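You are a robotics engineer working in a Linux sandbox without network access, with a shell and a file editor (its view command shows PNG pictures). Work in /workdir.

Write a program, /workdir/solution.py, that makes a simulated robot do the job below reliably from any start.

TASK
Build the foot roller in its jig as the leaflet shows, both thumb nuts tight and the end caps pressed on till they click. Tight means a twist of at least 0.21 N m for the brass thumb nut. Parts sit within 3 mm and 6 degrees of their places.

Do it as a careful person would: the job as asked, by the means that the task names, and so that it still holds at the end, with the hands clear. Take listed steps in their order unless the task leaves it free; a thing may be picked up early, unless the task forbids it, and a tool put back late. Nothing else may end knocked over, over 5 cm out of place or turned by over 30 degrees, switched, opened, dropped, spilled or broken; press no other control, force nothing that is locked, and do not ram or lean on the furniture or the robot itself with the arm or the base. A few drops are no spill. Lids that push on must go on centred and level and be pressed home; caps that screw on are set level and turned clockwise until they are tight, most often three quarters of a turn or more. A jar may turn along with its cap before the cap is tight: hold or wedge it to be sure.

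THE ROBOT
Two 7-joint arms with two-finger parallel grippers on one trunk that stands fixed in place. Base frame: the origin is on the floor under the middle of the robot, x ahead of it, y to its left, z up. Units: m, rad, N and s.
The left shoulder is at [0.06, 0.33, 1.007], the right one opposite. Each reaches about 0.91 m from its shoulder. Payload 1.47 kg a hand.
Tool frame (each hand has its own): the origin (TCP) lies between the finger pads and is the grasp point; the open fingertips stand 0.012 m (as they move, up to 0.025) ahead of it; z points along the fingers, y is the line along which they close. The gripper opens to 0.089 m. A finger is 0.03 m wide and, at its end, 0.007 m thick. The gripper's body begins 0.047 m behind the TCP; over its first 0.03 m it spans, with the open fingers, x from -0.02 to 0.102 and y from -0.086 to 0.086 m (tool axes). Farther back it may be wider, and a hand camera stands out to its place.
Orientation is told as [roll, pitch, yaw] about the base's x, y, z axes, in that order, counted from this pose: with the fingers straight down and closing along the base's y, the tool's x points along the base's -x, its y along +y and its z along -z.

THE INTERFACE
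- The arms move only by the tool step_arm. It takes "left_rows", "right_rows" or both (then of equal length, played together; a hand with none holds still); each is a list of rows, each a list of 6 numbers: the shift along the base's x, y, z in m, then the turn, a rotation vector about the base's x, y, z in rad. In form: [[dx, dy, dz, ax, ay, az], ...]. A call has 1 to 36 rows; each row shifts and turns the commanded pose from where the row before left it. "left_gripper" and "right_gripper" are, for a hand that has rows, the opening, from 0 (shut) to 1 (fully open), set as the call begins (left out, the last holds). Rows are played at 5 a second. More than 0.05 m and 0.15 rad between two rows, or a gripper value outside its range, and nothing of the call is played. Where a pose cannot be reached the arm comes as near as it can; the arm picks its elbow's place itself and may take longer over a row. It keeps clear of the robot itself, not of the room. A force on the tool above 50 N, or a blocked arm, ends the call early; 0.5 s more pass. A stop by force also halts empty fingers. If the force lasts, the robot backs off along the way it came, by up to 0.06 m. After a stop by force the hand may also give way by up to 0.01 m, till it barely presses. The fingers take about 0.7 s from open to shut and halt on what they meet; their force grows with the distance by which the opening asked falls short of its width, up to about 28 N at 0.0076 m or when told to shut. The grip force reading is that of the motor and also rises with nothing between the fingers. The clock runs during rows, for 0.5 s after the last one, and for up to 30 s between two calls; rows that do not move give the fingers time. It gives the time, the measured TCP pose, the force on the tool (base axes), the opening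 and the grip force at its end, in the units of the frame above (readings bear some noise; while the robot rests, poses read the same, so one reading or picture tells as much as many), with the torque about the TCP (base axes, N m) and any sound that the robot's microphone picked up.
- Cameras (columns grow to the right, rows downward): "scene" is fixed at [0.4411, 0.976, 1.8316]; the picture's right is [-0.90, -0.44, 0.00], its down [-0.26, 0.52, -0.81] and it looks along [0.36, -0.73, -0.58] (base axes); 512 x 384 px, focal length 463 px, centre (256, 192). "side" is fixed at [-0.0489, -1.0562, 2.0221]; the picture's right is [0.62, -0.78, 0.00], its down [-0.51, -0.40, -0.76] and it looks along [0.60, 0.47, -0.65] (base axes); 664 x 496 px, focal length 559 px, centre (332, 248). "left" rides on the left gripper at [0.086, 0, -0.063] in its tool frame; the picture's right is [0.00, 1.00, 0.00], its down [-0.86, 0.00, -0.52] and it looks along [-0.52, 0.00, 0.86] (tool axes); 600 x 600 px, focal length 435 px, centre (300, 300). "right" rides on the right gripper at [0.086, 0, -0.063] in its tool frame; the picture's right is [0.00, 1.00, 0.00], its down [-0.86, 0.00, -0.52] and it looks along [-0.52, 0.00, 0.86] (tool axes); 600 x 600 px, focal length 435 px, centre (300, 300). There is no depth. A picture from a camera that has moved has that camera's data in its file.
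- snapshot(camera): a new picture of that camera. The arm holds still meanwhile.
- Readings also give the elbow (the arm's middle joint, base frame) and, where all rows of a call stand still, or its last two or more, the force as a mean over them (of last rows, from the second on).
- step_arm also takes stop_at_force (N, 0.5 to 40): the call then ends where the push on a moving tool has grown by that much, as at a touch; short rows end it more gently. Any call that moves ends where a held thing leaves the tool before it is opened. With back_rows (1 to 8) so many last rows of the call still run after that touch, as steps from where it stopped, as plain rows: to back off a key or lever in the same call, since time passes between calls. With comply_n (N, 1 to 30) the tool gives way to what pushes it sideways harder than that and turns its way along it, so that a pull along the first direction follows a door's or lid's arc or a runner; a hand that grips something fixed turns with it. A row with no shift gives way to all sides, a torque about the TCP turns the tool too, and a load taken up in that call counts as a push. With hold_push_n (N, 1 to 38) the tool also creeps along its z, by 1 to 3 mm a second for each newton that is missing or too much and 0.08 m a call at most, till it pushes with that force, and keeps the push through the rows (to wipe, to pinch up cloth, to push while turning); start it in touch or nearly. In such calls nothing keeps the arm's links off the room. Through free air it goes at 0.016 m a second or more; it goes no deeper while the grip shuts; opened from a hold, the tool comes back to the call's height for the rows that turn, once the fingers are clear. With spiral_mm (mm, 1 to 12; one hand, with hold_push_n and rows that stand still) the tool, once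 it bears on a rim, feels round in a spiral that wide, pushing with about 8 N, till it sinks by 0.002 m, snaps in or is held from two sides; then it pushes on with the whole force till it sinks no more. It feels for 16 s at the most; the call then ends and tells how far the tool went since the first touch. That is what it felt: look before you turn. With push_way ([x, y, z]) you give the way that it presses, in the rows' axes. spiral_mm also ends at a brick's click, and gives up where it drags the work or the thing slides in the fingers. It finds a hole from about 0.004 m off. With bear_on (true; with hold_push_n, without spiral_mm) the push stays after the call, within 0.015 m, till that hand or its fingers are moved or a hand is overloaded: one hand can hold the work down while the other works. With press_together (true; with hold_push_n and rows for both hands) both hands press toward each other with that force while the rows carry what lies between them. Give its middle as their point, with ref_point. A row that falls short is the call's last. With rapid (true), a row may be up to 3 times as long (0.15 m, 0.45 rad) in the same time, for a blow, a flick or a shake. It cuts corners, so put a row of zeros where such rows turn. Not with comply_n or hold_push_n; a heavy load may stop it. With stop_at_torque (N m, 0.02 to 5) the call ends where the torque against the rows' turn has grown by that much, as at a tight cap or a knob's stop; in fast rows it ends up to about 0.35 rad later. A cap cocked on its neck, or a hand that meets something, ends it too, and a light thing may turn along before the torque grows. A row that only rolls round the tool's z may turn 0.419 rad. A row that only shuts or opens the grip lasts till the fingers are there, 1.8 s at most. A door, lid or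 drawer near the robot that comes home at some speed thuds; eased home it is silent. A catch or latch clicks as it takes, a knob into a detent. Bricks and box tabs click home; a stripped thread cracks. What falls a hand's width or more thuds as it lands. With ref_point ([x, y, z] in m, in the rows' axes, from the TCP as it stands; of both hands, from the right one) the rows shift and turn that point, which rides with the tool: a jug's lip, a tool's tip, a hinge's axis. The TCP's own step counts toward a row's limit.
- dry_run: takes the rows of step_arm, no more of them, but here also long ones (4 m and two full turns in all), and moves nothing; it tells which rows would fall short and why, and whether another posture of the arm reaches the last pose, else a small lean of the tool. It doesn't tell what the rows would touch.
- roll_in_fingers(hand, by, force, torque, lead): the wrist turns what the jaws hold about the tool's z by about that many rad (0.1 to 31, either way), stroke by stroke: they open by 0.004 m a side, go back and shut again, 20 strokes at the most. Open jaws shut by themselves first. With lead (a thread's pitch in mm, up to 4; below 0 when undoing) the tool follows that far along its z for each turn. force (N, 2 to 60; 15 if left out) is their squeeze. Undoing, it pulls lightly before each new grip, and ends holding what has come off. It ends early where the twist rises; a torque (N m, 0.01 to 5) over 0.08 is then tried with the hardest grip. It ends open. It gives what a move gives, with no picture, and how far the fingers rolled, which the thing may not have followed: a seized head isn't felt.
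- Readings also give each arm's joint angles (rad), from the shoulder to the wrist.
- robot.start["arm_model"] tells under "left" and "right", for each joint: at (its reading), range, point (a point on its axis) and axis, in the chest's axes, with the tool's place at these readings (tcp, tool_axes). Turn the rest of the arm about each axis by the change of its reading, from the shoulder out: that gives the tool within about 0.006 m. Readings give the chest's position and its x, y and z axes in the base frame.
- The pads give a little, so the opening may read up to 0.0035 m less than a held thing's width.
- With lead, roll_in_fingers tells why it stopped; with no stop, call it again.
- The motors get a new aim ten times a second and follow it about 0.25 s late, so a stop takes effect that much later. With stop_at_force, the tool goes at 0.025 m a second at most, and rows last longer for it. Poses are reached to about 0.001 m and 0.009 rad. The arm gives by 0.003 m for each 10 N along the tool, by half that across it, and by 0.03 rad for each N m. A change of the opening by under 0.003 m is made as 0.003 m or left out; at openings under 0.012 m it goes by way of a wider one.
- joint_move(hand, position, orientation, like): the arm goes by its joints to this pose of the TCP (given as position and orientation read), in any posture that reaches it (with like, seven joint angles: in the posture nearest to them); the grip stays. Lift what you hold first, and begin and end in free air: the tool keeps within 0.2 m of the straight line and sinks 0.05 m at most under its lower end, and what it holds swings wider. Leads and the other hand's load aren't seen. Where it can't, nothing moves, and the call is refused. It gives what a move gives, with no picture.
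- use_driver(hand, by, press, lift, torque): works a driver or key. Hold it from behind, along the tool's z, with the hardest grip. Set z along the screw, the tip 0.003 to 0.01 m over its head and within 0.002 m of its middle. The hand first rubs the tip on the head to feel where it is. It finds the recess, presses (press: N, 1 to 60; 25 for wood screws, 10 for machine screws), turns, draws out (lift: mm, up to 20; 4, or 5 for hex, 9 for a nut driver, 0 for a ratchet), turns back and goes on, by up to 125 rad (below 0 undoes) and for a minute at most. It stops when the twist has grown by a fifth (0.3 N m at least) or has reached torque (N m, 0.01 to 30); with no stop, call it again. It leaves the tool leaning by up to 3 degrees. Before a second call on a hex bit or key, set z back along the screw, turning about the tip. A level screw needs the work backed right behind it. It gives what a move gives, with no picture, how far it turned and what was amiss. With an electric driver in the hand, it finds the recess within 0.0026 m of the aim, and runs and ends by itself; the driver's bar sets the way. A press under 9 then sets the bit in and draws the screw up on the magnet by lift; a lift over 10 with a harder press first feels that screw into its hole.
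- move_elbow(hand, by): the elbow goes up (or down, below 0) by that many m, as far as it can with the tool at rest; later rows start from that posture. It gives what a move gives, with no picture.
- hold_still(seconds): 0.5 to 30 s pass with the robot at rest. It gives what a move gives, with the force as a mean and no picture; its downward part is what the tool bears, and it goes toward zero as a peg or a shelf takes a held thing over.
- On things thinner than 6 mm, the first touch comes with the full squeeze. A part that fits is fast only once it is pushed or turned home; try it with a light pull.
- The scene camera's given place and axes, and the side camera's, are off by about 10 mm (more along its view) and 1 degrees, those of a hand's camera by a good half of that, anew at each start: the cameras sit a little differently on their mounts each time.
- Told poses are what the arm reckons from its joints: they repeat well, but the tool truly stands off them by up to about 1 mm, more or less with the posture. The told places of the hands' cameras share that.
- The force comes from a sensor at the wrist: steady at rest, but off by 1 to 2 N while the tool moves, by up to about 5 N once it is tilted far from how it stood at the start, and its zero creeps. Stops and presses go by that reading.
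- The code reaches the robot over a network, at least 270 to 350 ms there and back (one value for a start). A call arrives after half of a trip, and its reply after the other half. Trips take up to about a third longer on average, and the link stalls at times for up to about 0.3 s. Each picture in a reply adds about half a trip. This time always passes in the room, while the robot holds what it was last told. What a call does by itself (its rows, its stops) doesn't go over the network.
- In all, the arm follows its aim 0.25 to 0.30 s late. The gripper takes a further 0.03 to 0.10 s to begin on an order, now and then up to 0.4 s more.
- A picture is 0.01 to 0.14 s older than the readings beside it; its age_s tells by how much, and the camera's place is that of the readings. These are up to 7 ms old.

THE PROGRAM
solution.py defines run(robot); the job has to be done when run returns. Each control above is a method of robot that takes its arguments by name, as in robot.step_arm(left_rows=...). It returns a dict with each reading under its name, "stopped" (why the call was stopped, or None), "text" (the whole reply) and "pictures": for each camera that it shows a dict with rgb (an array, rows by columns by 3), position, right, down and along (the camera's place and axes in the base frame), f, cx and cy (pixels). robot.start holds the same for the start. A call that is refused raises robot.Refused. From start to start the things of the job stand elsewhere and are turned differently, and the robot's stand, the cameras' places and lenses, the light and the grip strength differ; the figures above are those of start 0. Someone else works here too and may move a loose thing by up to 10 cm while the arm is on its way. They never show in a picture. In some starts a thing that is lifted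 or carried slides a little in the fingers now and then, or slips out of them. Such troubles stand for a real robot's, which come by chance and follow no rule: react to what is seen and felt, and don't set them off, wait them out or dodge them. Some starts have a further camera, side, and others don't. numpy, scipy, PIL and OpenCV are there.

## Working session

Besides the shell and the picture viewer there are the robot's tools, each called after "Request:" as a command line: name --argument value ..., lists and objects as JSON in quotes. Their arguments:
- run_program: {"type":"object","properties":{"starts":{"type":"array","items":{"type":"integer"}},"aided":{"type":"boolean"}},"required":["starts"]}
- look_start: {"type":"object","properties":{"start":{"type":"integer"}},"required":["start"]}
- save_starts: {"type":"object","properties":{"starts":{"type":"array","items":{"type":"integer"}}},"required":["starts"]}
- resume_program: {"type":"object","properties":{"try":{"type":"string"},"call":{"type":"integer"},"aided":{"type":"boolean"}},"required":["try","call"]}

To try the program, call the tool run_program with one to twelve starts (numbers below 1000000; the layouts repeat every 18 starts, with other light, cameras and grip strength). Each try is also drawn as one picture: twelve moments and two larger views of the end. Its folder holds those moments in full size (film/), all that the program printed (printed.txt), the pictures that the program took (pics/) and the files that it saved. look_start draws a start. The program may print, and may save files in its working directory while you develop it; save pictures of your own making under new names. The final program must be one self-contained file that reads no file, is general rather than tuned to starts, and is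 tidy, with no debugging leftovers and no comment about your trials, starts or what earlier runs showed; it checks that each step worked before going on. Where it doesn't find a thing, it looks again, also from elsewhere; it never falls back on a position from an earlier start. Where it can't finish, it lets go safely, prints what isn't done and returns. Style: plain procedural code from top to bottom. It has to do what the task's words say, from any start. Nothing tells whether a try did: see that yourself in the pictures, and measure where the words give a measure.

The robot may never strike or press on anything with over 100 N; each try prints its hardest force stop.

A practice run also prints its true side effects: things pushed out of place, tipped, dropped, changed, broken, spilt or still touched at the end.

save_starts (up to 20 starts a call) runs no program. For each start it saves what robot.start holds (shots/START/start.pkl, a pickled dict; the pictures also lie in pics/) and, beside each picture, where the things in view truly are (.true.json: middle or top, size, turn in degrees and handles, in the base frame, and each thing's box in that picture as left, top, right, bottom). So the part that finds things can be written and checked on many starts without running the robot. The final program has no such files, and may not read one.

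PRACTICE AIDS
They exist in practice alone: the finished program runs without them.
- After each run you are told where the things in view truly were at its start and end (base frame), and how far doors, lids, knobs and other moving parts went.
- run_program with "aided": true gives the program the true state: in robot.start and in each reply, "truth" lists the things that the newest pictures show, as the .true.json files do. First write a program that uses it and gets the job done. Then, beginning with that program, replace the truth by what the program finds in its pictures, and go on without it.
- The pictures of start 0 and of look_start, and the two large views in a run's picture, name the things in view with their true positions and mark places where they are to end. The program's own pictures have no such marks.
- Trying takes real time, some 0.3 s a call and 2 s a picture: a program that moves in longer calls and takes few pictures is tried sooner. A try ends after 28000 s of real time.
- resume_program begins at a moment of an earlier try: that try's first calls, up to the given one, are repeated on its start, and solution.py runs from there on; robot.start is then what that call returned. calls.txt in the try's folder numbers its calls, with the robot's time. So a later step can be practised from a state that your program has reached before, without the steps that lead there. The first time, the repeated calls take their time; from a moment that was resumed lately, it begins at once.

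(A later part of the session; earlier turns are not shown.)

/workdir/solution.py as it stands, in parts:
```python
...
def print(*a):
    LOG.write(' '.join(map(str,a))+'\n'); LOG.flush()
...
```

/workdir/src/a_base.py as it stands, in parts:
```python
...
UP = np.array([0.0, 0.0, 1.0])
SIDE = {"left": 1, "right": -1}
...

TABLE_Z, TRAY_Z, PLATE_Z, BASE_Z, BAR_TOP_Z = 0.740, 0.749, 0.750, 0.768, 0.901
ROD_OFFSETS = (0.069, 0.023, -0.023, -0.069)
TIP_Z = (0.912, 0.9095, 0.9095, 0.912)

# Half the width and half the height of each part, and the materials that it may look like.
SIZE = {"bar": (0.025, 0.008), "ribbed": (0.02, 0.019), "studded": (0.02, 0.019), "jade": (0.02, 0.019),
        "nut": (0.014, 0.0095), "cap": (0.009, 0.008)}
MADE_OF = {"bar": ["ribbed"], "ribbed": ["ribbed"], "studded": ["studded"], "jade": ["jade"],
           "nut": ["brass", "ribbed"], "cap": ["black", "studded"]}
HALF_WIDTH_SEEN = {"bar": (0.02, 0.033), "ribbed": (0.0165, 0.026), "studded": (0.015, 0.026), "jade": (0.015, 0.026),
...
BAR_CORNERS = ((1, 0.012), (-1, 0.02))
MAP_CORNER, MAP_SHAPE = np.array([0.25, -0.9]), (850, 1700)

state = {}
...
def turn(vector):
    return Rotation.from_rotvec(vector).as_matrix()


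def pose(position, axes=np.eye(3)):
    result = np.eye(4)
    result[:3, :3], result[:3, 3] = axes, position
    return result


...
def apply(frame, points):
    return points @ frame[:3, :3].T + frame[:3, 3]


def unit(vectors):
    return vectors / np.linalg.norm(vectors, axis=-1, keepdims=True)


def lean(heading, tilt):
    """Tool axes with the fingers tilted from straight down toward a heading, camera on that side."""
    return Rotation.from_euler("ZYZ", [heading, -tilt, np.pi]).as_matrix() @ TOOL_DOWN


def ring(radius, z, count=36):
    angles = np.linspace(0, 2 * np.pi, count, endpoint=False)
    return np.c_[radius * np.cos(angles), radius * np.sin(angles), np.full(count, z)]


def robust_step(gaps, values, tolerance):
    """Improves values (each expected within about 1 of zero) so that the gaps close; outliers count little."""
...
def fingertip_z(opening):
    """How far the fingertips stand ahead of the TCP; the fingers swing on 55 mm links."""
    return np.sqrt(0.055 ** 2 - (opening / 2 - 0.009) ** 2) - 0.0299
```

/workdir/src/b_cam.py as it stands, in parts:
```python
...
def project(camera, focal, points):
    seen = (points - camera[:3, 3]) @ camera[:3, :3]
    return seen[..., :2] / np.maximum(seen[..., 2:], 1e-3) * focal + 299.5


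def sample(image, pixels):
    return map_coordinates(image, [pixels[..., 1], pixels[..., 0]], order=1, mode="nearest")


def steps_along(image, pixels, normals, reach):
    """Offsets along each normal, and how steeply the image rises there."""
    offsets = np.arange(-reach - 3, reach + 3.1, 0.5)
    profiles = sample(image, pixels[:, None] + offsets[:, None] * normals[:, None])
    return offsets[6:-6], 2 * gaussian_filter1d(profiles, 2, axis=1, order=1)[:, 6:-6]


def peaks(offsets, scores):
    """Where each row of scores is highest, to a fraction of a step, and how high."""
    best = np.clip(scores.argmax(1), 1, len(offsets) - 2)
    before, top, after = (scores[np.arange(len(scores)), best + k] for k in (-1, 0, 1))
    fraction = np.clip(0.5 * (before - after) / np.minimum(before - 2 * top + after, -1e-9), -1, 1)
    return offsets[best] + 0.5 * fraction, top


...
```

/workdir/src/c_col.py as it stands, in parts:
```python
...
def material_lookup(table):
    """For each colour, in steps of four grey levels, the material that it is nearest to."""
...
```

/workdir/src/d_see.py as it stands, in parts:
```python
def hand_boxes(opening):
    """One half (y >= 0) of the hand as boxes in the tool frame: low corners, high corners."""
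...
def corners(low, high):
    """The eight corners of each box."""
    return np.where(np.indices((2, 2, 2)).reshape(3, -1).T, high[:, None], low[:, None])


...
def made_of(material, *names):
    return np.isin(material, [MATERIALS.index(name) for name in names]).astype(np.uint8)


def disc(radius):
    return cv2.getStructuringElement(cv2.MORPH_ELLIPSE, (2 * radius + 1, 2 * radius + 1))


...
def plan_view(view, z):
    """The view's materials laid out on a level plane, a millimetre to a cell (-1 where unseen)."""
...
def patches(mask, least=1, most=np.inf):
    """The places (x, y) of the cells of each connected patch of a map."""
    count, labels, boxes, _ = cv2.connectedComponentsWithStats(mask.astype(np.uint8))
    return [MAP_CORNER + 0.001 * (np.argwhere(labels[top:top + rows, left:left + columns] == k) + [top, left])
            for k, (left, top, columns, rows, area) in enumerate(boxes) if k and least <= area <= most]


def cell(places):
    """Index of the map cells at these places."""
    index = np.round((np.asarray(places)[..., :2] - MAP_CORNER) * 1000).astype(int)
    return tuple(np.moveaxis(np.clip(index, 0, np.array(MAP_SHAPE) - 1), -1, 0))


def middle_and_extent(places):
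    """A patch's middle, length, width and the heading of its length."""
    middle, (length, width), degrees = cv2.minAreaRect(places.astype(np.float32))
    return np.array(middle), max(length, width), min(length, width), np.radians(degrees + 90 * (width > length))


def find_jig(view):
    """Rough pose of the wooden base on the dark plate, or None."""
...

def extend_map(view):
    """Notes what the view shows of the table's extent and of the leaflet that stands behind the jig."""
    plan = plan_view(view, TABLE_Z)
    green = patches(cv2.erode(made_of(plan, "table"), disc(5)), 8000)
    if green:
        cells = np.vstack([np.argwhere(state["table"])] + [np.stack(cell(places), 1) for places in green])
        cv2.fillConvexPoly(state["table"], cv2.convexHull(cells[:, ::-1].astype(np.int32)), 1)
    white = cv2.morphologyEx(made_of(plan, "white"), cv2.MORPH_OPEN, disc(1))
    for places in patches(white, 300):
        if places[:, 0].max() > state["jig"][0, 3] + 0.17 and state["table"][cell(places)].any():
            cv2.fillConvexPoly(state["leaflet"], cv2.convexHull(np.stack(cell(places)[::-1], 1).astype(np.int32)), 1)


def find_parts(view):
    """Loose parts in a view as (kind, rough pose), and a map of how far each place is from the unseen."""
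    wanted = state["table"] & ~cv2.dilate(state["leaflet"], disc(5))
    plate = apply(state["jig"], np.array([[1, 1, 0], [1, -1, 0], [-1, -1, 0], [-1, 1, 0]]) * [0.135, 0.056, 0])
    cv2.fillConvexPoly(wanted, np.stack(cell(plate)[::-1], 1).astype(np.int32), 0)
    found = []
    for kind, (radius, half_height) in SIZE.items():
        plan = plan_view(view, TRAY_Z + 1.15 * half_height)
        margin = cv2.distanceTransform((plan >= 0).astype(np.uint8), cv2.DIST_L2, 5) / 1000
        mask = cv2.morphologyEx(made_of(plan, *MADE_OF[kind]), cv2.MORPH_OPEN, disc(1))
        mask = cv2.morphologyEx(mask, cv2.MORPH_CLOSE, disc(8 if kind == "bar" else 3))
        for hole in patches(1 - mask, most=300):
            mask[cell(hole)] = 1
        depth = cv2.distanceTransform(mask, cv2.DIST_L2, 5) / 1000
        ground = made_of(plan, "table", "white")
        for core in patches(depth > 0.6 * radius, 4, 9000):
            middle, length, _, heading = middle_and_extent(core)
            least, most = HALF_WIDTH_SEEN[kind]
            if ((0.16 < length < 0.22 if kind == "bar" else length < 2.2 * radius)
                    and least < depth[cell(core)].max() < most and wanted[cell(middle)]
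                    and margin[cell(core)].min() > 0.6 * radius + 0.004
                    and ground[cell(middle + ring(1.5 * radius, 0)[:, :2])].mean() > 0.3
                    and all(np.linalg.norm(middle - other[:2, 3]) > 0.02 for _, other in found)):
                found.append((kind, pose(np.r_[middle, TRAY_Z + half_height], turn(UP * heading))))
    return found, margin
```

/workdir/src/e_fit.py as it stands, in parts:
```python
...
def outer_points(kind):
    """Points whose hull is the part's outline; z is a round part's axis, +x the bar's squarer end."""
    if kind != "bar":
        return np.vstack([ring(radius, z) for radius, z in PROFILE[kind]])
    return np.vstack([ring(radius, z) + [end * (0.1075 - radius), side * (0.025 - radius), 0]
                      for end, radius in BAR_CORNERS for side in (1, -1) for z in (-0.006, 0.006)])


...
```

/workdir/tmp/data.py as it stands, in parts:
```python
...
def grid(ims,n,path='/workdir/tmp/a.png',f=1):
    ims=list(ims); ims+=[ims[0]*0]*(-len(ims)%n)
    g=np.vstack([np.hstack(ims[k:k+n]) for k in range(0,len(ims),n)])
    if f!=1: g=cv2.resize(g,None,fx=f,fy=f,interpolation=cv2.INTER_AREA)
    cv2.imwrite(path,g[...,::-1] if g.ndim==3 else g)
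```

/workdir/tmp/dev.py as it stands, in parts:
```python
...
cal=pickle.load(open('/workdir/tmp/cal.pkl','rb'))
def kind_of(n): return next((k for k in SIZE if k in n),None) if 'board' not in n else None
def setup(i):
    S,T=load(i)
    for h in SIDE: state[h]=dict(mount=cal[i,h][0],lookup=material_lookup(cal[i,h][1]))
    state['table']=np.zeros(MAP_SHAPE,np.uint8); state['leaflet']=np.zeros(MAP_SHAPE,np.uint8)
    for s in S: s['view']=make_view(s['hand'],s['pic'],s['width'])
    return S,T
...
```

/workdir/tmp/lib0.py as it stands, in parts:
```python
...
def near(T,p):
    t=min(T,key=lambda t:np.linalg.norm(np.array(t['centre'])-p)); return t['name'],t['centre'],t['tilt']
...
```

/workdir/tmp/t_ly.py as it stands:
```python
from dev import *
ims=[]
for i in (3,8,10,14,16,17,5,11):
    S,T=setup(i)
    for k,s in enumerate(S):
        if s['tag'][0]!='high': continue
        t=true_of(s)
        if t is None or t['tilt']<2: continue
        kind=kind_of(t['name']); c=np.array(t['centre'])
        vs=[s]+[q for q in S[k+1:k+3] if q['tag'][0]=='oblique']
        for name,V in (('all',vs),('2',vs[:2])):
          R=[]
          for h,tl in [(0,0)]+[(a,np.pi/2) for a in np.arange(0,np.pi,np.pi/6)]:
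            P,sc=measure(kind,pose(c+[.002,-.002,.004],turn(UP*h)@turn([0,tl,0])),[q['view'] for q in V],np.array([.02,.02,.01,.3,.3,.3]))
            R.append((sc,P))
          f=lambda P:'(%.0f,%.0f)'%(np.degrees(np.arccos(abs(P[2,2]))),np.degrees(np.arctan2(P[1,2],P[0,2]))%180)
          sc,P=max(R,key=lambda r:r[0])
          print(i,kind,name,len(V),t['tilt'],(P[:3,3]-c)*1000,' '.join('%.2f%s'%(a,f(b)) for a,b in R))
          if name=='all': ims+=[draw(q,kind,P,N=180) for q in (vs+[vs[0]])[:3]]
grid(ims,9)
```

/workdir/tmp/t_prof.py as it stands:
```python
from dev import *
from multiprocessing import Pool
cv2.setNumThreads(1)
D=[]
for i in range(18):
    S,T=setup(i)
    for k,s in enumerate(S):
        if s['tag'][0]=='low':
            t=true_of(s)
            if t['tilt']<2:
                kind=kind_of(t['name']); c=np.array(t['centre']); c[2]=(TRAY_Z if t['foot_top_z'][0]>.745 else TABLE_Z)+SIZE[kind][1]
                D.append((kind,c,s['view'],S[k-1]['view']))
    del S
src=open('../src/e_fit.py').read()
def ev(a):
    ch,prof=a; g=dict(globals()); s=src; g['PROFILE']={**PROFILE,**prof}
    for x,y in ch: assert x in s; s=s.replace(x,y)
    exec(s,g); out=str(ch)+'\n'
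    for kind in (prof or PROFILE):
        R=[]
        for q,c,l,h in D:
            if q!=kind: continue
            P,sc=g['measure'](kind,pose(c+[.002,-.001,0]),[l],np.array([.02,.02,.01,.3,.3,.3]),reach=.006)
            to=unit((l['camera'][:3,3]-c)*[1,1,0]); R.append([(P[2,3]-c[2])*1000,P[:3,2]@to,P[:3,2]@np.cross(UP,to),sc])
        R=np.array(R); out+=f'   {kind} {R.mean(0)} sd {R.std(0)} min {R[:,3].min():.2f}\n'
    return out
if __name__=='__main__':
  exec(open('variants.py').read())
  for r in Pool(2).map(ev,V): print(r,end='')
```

View /workdir/tmp/a.png

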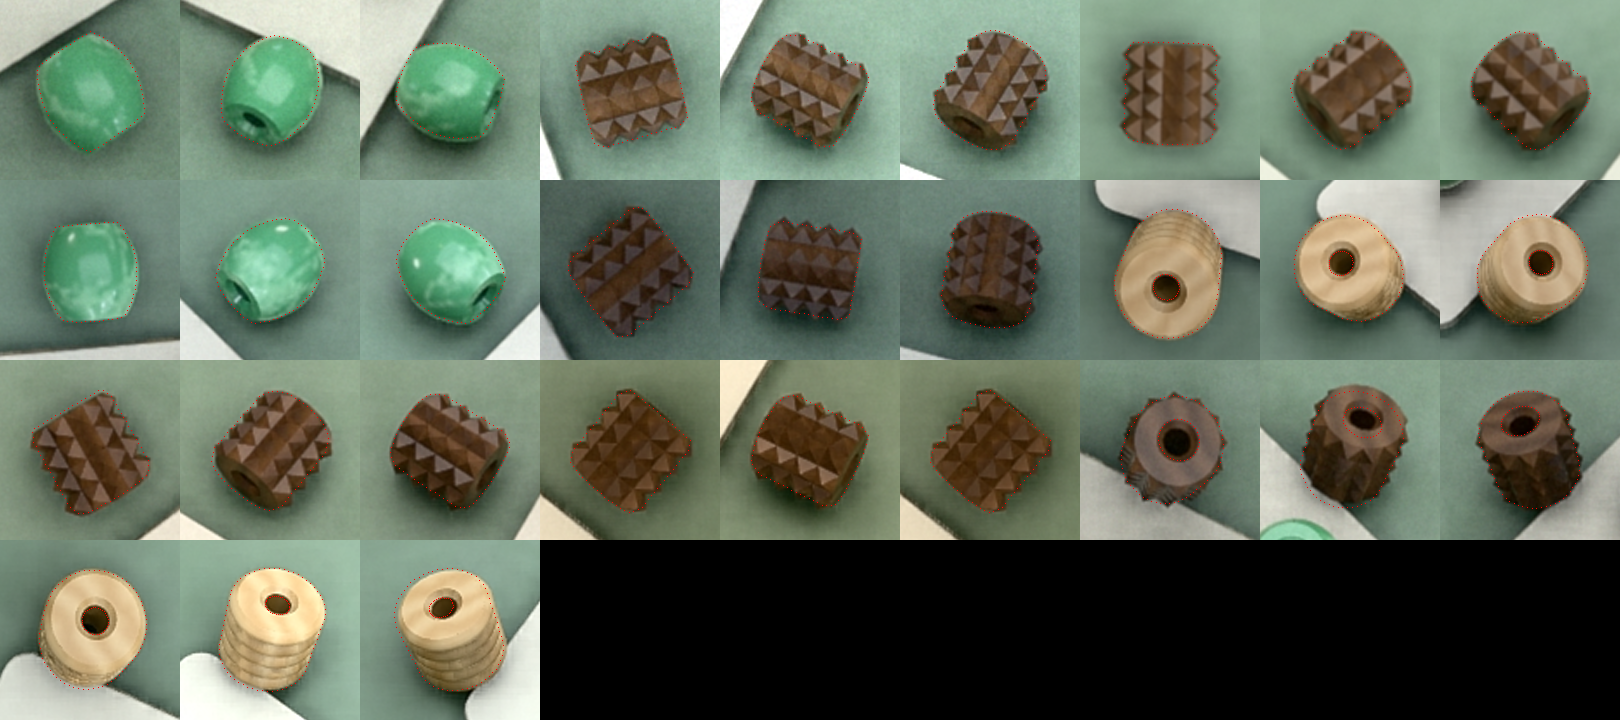

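```bash
cd /workdir
python - <<'EOF'
s=open('/workdir/src/d_see.py').read()
a=s.index('def extend_map'); b=s.index('    found = []\n    for kind, (radius')
s=s[:a]+'''def extend_maps(view):
    """Notes what the view shows of the table, the trays and the leaflet that stands behind the jig."""
    plan = plan_view(view, TRAY_Z)
    green = patches(cv2.erode(made_of(plan, "table"), disc(5)), 8000)
    if green:
        fill(state["table"], np.vstack(green + patches(state["table"])), 1)
    for places in patches(cv2.morphologyEx(made_of(plan, "white"), cv2.MORPH_OPEN, disc(2)), 800):
        if state["table"][cell(places)].any() and places[:, 0].max() > state["jig"][0, 3] + 0.17:
            fill(state["leaflet"], places, 1)
        elif state["table"][cell(places)].mean() > 0.5:
            fill(state["tray"], places, 1)


def jig_solids():
    """Corner points of the jig's plate, the base, the rods and each part that is built in."""
    boxes = corners(np.array([[-0.131, -0.052, TABLE_Z], [-0.12, -0.04, TABLE_Z]]),
                    np.array([[0.131, 0.052, PLATE_Z], [0.12, 0.04, BASE_Z]]))
    rods = [np.vstack([ring(radius, BASE_Z), ring(radius, top)]) + [x, 0, 0]
            for x, tip in zip(ROD_OFFSETS, TIP_Z) for radius, top in ((0.0045, SHOULDER_Z), (0.003, tip))]
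    built = [apply(seat(*entry), outer_points(entry[0])) for entry in state["built"]]
    return [apply(state["jig"], points) for points in list(boxes) + rods] + built


def seat(kind, rod, z):
    """The pose of a part on a rod (the bar: on all of them) with its middle at that height."""
    return state["jig"] @ pose([0 if kind == "bar" else ROD_OFFSETS[rod], 0, z])


def find_parts(view):
    """Loose parts in a view as (kind, rough pose), and a map of how far each place is from the unseen."""
    view = dict(view, material=view["material"].copy())
    for points in jig_solids():
        pixels = np.clip(project(view["camera"], view["focal"], points), -9999, 9999)
        cv2.fillConvexPoly(view["material"], cv2.convexHull(pixels.astype(np.int32)), -1)
    wanted = state["table"] & ~cv2.dilate(state["leaflet"], disc(5))
'''+s[b:]
s=s.replace('''def middle_and_extent''','''def fill(grid, places, value):
    """Sets the cells of a map within the hull of these places."""
    cv2.fillConvexPoly(grid, cv2.convexHull(np.stack(cell(places)[::-1], 1).astype(np.int32)), value)


def middle_and_extent''')
s+='''

def update_loose_parts(view):
    """Brings the list of loose parts up to date with what a view shows."""
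    found, margin = find_parts(view)
    for kind, frame in state["loose"]:
        hidden = margin[cell(apply(frame, outer_points(kind)))].min() < 0.022
        if hidden and all(np.linalg.norm(frame[:2, 3] - other[:2, 3]) > 0.022 for _, other in found):
            found.append((kind, frame))
    state["loose"] = found
'''
open('/workdir/src/d_see.py','w').write(s)
s=open('/workdir/src/a_base.py').read()
s=s.replace('TABLE_Z, TRAY_Z, PLATE_Z, BASE_Z, BAR_TOP_Z = 0.740, 0.749, 0.750, 0.768, 0.901','TABLE_Z, TRAY_Z, PLATE_Z, BASE_Z, SHOULDER_Z, BAR_TOP_Z = 0.740, 0.749, 0.750, 0.768, 0.885, 0.901\nTRAVEL_Z = 0.995')
s=s.replace('''TIP_Z = (0.912, 0.9095, 0.9095, 0.912)
''','''TIP_Z = (0.912, 0.9095, 0.9095, 0.912)
TIP_RADII = (0.0021, 0.00195, 0.00195, 0.0021)
ROLLERS = ("ribbed", "studded", "jade")
LAYERS = (("ribbed", "studded", "studded", "ribbed"),
          ("studded", "jade", "jade", "studded"),
          ("ribbed", "studded", "studded", "ribbed"))
''')
s=s.replace('''def unit(''','''def rotation_between(start, end):
    return Rotation.from_matrix(end[:3, :3] @ start[:3, :3].T).as_rotvec()


def swung(frame, about, angle):
    """A pose turned about the upright through a point."""
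    return pose(about) @ pose(np.zeros(3), turn(UP * angle)) @ pose(-about) @ frame


def unit(''')
open('/workdir/src/a_base.py','w').write(s)
EOF
cat >> src/e_fit.py <<'EOF'


def measure_rods(view, rods):
    """Fits the frame to the shiny tips of these rods and notes its pose. Returns whether they were seen."""
    guess, spread = state["jig"], np.array([0.003, 0.003, 0.0004, 0.005])
    tips = np.array([[[ROD_OFFSETS[rod], 0, TIP_Z[rod]]] for rod in rods])
    rims = np.array([ring(TIP_RADII[rod], 0, 24) for rod in rods])

    def moved(change):
        return pose(guess[:3, 3] * [1, 1, 0] + change[:3] * spread[:3], turn(UP * change[3] * spread[3]) @ guess[:3, :3])

    def pixels_at(change, size, shifts=0):
        return project(view["camera"], view["focal"], apply(moved(change), tips + size * rims) + shifts)

    shifts = np.mgrid[-7:7.1:0.5, -7:7.1:0.5, 0:1].reshape(3, -1, 1, 1).transpose(1, 2, 3, 0) / 1000
    starts = [np.array([0, 0, 0, yaw]) for yaw in ([0] if len(rods) == 1 else np.arange(-6, 6.1, 1.5))]
    shine = np.array([np.percentile(sample(view["light"], pixels_at(start, 0.6, shifts))
                                    - sample(view["light"], pixels_at(start, 1.4, shifts)), 25, axis=-1) for start in starts])
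    total = np.sqrt(np.maximum(shine, 0)).sum(2)
    start, shift = np.unravel_index(total.argmax(), total.shape)
    bright = shine[start, shift] > 0.04
    if bright.sum() < (len(rods) + 1) // 2:
        return False
    tips, rims = tips[bright], rims[bright]
    change = starts[start] + np.r_[shifts[shift, 0, 0] / spread[:3], 0]
    for reach in (2, 1.5):
        pixels = pixels_at(change, 1).reshape(-1, 2)
        normals = unit(pixels_at(change, 1.2).reshape(-1, 2) - pixels)
        offsets, rise = steps_along(view["light"], pixels, normals, reach)
        edges = pixels + peaks(offsets, -rise)[0][:, None] * normals
        change = robust_step(lambda trial: ((pixels_at(trial, 1).reshape(-1, 2) - edges) * normals).sum(1), change, 2.0)
    state["jig"] = moved(change)
    return True
EOF
cat > src/f_plan.py <<'EOF'


# ---------------------------------------------------------------- choosing grips

def shoulder(hand):
    return np.array(state["reading"]["chest position"]) + [0.06, 0.33 * SIDE[hand], 0]


def bearing(hand, places):
    """The heading from the shoulder to a place."""
    apart = places - shoulder(hand)
    return np.arctan2(apart[..., 1], apart[..., 0])


def wrist_spin(hand, tools):
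    """How far the camera's side of the hand is turned from facing away from the shoulder."""
    spin = np.arctan2(tools[..., 0, 1], -tools[..., 1, 1]) - bearing(hand, tools[..., :3, 3])
    return (spin + np.pi) % (2 * np.pi) - np.pi


def stretch(hand, tools):
    """Distance from shoulder to wrist joint; that joint sits 0.247 m behind the TCP and 0.076 m aside."""
    apart = shoulder(hand) - tools[..., :3, 3] + 0.247 * tools[..., :3, 2]
    along = (apart * tools[..., :3, 2]).sum(-1)
    return np.hypot(along, np.sqrt((apart ** 2).sum(-1) - along ** 2) - 0.076)


def strain(hand, tools):
    """How awkward poses are for an arm; infinite where it cannot take them or lift out of them."""
    reach = np.maximum(stretch(hand, tools), stretch(hand, pose(0.05 * UP) @ tools))
    spin, down = wrist_spin(hand, tools), -tools[..., 2, 2]
    wrist = tools[..., :3, 3] - 0.247 * tools[..., :3, 2]
    possible = ((reach < LONGEST_STRETCH) & (np.abs(spin) < 2.6) & (wrist[..., 0] > 0.25)
                & (wrist[..., 2] - 0.076 * np.sqrt(np.maximum(1 - down ** 2, 0)) > 0.855))
    for failed in state[hand]["failed"]:
        possible &= ((np.linalg.norm(tools[..., :2, 3] - failed[:2, 3], axis=-1) > 0.1)
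                     | (np.linalg.norm(tools[..., :3, :3] - failed[:3, :3], axis=(-2, -1)) > 0.45))
    return np.where(possible, (np.maximum(reach - 0.58, 0) / 0.04) ** 2 + 0.4 * spin ** 2, np.inf)


def height_maps(without=None):
    """How high things stand on the table, widened by a narrow and by a generous margin."""
    heights = np.where(state["tray"], TRAY_Z, TABLE_Z).astype(np.float32)
    loose = [apply(frame, outer_points(kind)) for kind, frame in state["loose"] if frame is not without]
    for points in sorted(jig_solids() + loose, key=lambda points: points[:, 2].max()):
        fill(heights, points, points[:, 2].max())
    heights = np.maximum(heights, TABLE_Z + np.minimum(0.006 * cv2.distanceTransform(state["leaflet"], cv2.DIST_L2, 5), 0.35))
    return cv2.dilate(heights, disc(4)), cv2.dilate(heights, disc(10))


def crowding(kind, tools, heights, spare):
    """A cost for each pose of a hand that opens by spare round a part; infinite where it meets something."""
    (low, high), (wide_low, wide_high) = hand_boxes(2 * SIZE[kind][0]), hand_boxes(2 * SIZE[kind][0] + spare)
    half = np.vstack([np.stack(np.meshgrid(*[np.linspace(a, b, int((b - a) / 0.012) + 2) for a, b in zip(*box)]), -1).reshape(-1, 3)
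                      for box in zip(np.minimum(low, wide_low), np.maximum(high, wide_high))])
    points = np.vstack([half, half * [1, -1, 1]]) @ tools[:, :3, :3].transpose(0, 2, 1) + tools[:, None, :3, 3]
    cells = cell(points)
    touches, is_close = ((points[..., 2] - grid[cells]).min(1) < 0.0012 for grid in heights)
    return np.where(touches, np.inf, 1.5 * is_close)


def grip(kind, axes, bite, gap, along=0.0):
    """A part's pose in the tool frame when gripped with these tool axes.

    Its axis crosses the pads at bite behind the fingertips, and the fingers end at gap above its foot.
    """
    width = 2 * SIZE[kind][0]
    place = [along, 0, 0] - axes[:, 2] * (fingertip_z(width) - bite)
    pad = corners(*hand_boxes(width))[0]
    place[2] = gap - SIZE[kind][1] - (np.vstack([pad, pad * [1, -1, 1]]) @ axes[2]).min()
    return np.linalg.inv(pose(place, axes))


def grips(kind):
    """All the grips for a kind of part, and a cost for each."""
    if kind == "bar":
        choices = [(grip(kind, turn([roll, 0, 0]) @ lean(heading, tilt), 0.012, 0.0025, along),
                    3 * (tilt - 0.4) ** 2 + 15 * abs(along) + 40 * abs(roll))
                   for heading in (0, np.pi) for tilt in (-0.3, 0, 0.2, 0.4, 0.6, 0.8)
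                   for along in (0, 0.046, -0.046) for roll in (0, 0.2, -0.2)]
    else:
        gap, least_bite = (0.01, 0.006) if kind in ROLLERS else (0.0025, 0.002)
        choices = [(grip(kind, lean(0, tilt), bite, gap), 5 * (abs(tilt) - 0.55) ** 2 + 2 * (tilt < 0) + 2 * (bite == least_bite))
                   for tilt in (0.4, 0.55, 0.7, 0.85, 1.0, 1.12, 1.22, -0.65, -0.85, -1.05)
                   for bite in (min(0.015 / abs(np.tan(tilt)), 0.02), least_bite)]
    return np.array([held for held, _ in choices]), np.array([cost for _, cost in choices])


def alike(kind, frame):
    """The poses in which a part looks and works the same as in this one."""
    if kind == "bar":
        return frame[None]
    x, y, z = frame[:3, 2]
    level = pose(frame[:3, 3], turn(UP * np.arctan2(y, x)) @ turn([0, np.arctan2(np.hypot(x, y), z), 0]))
    return np.array([level @ pose(np.zeros(3), turn(UP * spin) @ turn([flip, 0, 0]))
                     for flip in ((0, np.pi) if kind in ROLLERS else (0,)) for spin in np.arange(24) * np.pi / 12])


def hand_poses(hand, kind, frame, helds, heights, spare):
    """For each grip, the poses of the hand with the part at frame, and their costs."""
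    tools = alike(kind, frame)[None] @ np.linalg.inv(helds)[:, None]
    costs = strain(hand, tools)
    for row_tools, row_costs in zip(tools, costs):
        possible = np.isfinite(row_costs)
        row_costs[possible] += crowding(kind, row_tools[possible], heights, spare)
    return tools, costs


def best_pose(hand, kind, frame, held, heights, spare, near=None):
    """The best pose of the hand with the part at frame, turned little from near if given; None without one."""
    (tools,), (costs,) = hand_poses(hand, kind, frame, held[None], heights, spare)
    if near is not None:
        costs += 20 * np.linalg.norm(tools[:, :3, :3] - near[:3, :3], axis=(1, 2))
    return tools[costs.argmin()] if np.isfinite(costs.min()) else None


def resting_places(kind, heights):
    """Poses in which a part can be laid down on the free table in front of the jig."""
    headings = [turn(UP * angle) for angle in np.arange(6 if kind in ROLLERS else 12) * np.pi / 6]
    if kind == "bar":
        postures = [(axes, SIZE[kind][1]) for axes in headings]
    else:
        postures = [(np.eye(3), SIZE[kind][1])] + [(axes @ turn([0, np.pi / 2, 0]), SIZE[kind][0]) for axes in headings]
    places = []
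    for axes, height in postures:
        frames = [pose(np.r_[state["jig"][:2, 3] + offset, TABLE_Z + height], axes) for offset in RESTING_OFFSETS]
        outlines = [cell(apply(frame, outer_points(kind))) for frame in frames]
        places += [frame for frame, at in zip(frames, outlines)
                   if state["table"][at].all() and heights[1][at].max() < TABLE_Z + 0.001][:2]
    return places


def plan_move(kind, frame, goal):
    """The hand and grip to take a part with, and where to lay it down if it takes two grips to the goal."""
    helds, ease = grips(kind)
    heights = height_maps(frame)

    def costs_at(place, spare):
        return np.array([hand_poses(hand, kind, place, helds, heights, spare)[1].min(1) for hand in SIDE])

    start, end = costs_at(frame, PICK_SPARE) + ease, costs_at(goal, PLACE_SPARE)
    end[:, np.abs(helds[:, 1, 2]) > 0.1] = np.inf
    options = [(start + end, None)]
    if (start + end).min() > 8:
        for place in resting_places(kind, heights):
            between = costs_at(place, PICK_SPARE)
            options.append((start + between + (between + ease + end).min() + 4, place))
    costs, place = min(options, key=lambda option: option[0].min())
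    hand, choice = np.unravel_index(costs.argmin(), costs.shape)
    return (list(SIDE)[hand], helds[choice], place) if np.isfinite(costs.min()) else None
EOF
python - <<'EOF'
s=open('/workdir/src/a_base.py').read()
s=s.replace('MAP_CORNER, MAP','''LONGEST_STRETCH = 0.638
PICK_SPARE, PLACE_SPARE = 0.016, 0.008
RESTING_OFFSETS = ((-0.125, 0), (-0.165, 0), (-0.125, 0.06), (-0.125, -0.06), (-0.165, 0.06), (-0.165, -0.06))
# Height of a part's middle when it is let go on its rod.
RELEASE_Z = {"ribbed": 0.895, "studded": 0.895, "jade": 0.895, "bar": 0.893, "nut": 0.916, "cap": 0.910}
MAP_CORNER, MAP''')
open('/workdir/src/a_base.py','w').write(s)
s=open('/workdir/tmp/dev.py').read()
s=s.replace('[a-e]_','[a-f]_').replace("lookup=material_lookup(cal[i,h][1]))","lookup=material_lookup(cal[i,h][1]),failed=[])").replace("    state['table']=","    state.update(tray=np.zeros(MAP_SHAPE,np.uint8),built=[],loose=[],reading={'chest position':[0,0,1.0067]})\n    state['table']=")
open('/workdir/tmp/dev.py','w').write(s)
EOF
cat > tmp/t_plan.py <<'EOF'
from dev import *
from multiprocessing import Pool
LY={(3,.531):4,(8,.672):83,(8,.806):169,(10,.748):173,(14,.515):97,(14,.459):180,(16,.706):175,(17,.614):89,(5,.786):179,(11,.734):0}
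def one(i):
    S,T=setup(i); out=f'{i}: '
    state['jig']=find_jig(S[0]['view']); j0=state['jig']
    for k in (1,2):
        ok=measure_rods(S[k]['view'],range(4)); out+=f"{ok:d}{(state['jig'][:3,3]*1000).round(1)}{np.arctan2(state['jig'][1,0],state['jig'][0,0]):.3f} "; j=state['jig']; state['jig']=j0
    state['jig']=j
    for s in S:
        if s['tag'] in('first','survey'): extend_maps(s['view'])
    for s in S:
        if s['tag'] in('first','survey'): update_loose_parts(s['view'])
    out+=f"n={len(state['loose'])}\n    "
    for n,(kind,P) in enumerate(state['loose']):
        t=min(T,key=lambda t:np.linalg.norm(t['centre'][:2]-P[:2,3]))
        if kind_of(t['name'])==kind and kind!='cap':
            P[:3,3]=t['centre']
            if t['tilt']>2: P[:3,:3]=turn(UP*np.radians(LY[i,t['centre'][0]]))@turn([0,np.radians(t['tilt']),0])
            else: P[2,3]=(TRAY_Z if t['foot_top_z'][0]>.745 else TABLE_Z)+SIZE[kind][1]
            if kind=='bar': P[:3,:3]=turn(UP*np.radians(t['yaw']+180))
            if t['tilt']<2 and (t['foot_top_z'][0]>.745)!=bool(state['tray'][cell(P[:3,3])]): out+='TRAY? '
    H=height_maps()[0]; im=cv2.applyColorMap(np.uint8(np.clip(np.sqrt(np.clip(H-.7399,0,1))*500,0,255)),cv2.COLORMAP_JET); im[state['table']==0]//=2
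    jobs=[(k,r,BASE_Z+.019+.038*l) for l,L in enumerate(LAYERS) for r,k in enumerate(L)]+[('bar',0,.893),('nut',0,.91),('nut',3,.91),('cap',1,.909),('cap',2,.909)]
    for kind,rod,z in jobs:
        goal=seat(kind,rod,RELEASE_Z[kind])
        c=[f for k,f in state['loose'] if k==kind]
        if not c: out+='MISSING '; continue
        P=min(c,key=lambda f:np.linalg.norm(f[:2,3]-goal[:2,3])); Q=P
        out+=kind[0]+('L' if abs(P[2,2])<.5 else 'T' if abs(P[2,2])<.99 else '')+':'
        for leg in range(3):
            t0=time.time(); pl=plan_move(kind,P,goal); dt=time.time()-t0
            if pl is None: out+='NONE'; break
            h,held,place=pl; G=np.linalg.inv(held); out+=h[0].upper()+'%.2f'%np.arcsin(G[2,0])+('roll' if abs(held[1,2])>.1 else '')
            state['loose']=[e for e in state['loose'] if e[1] is not P]
            if place is None: break
            P=place; state['loose'].append((kind,P)); out+='>'
        state['built'].append((kind,rod,z)); out+=' '
    return out,cv2.resize(im[::-1,::-1],None,fx=.28,fy=.28)[...,::-1]
cv2.setNumThreads(1)
R=Pool(2).map(one,range(18))
for r in R: print(r[0])
grid([r[1] for r in R],4)
EOF
cd tmp; time OMP_NUM_THREADS=1 python t_plan.py
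```

```text
multiprocessing.pool.RemoteTraceback: 
"""
Traceback (most recent call last):
  File "/workdir/tmp/t_plan.py", line 19, in one
    if t['tilt']>2: P[:3,:3]=turn(UP*np.radians(LY[i,t['centre'][0]]))@turn([0,np.radians(t['tilt']),0])
                                                ~~^^^^^^^^^^^^^^^^^^
KeyError: (7, 0.728)
"""

The above exception was the direct cause of the following exception:

Traceback (most recent call last):
  File "/workdir/tmp/t_plan.py", line 41, in <module>
    R=Pool(2).map(one,range(18))
KeyError: (7, 0.728)

real	0m48.038s
user	1m24.891s
sys	0m2.498s
```

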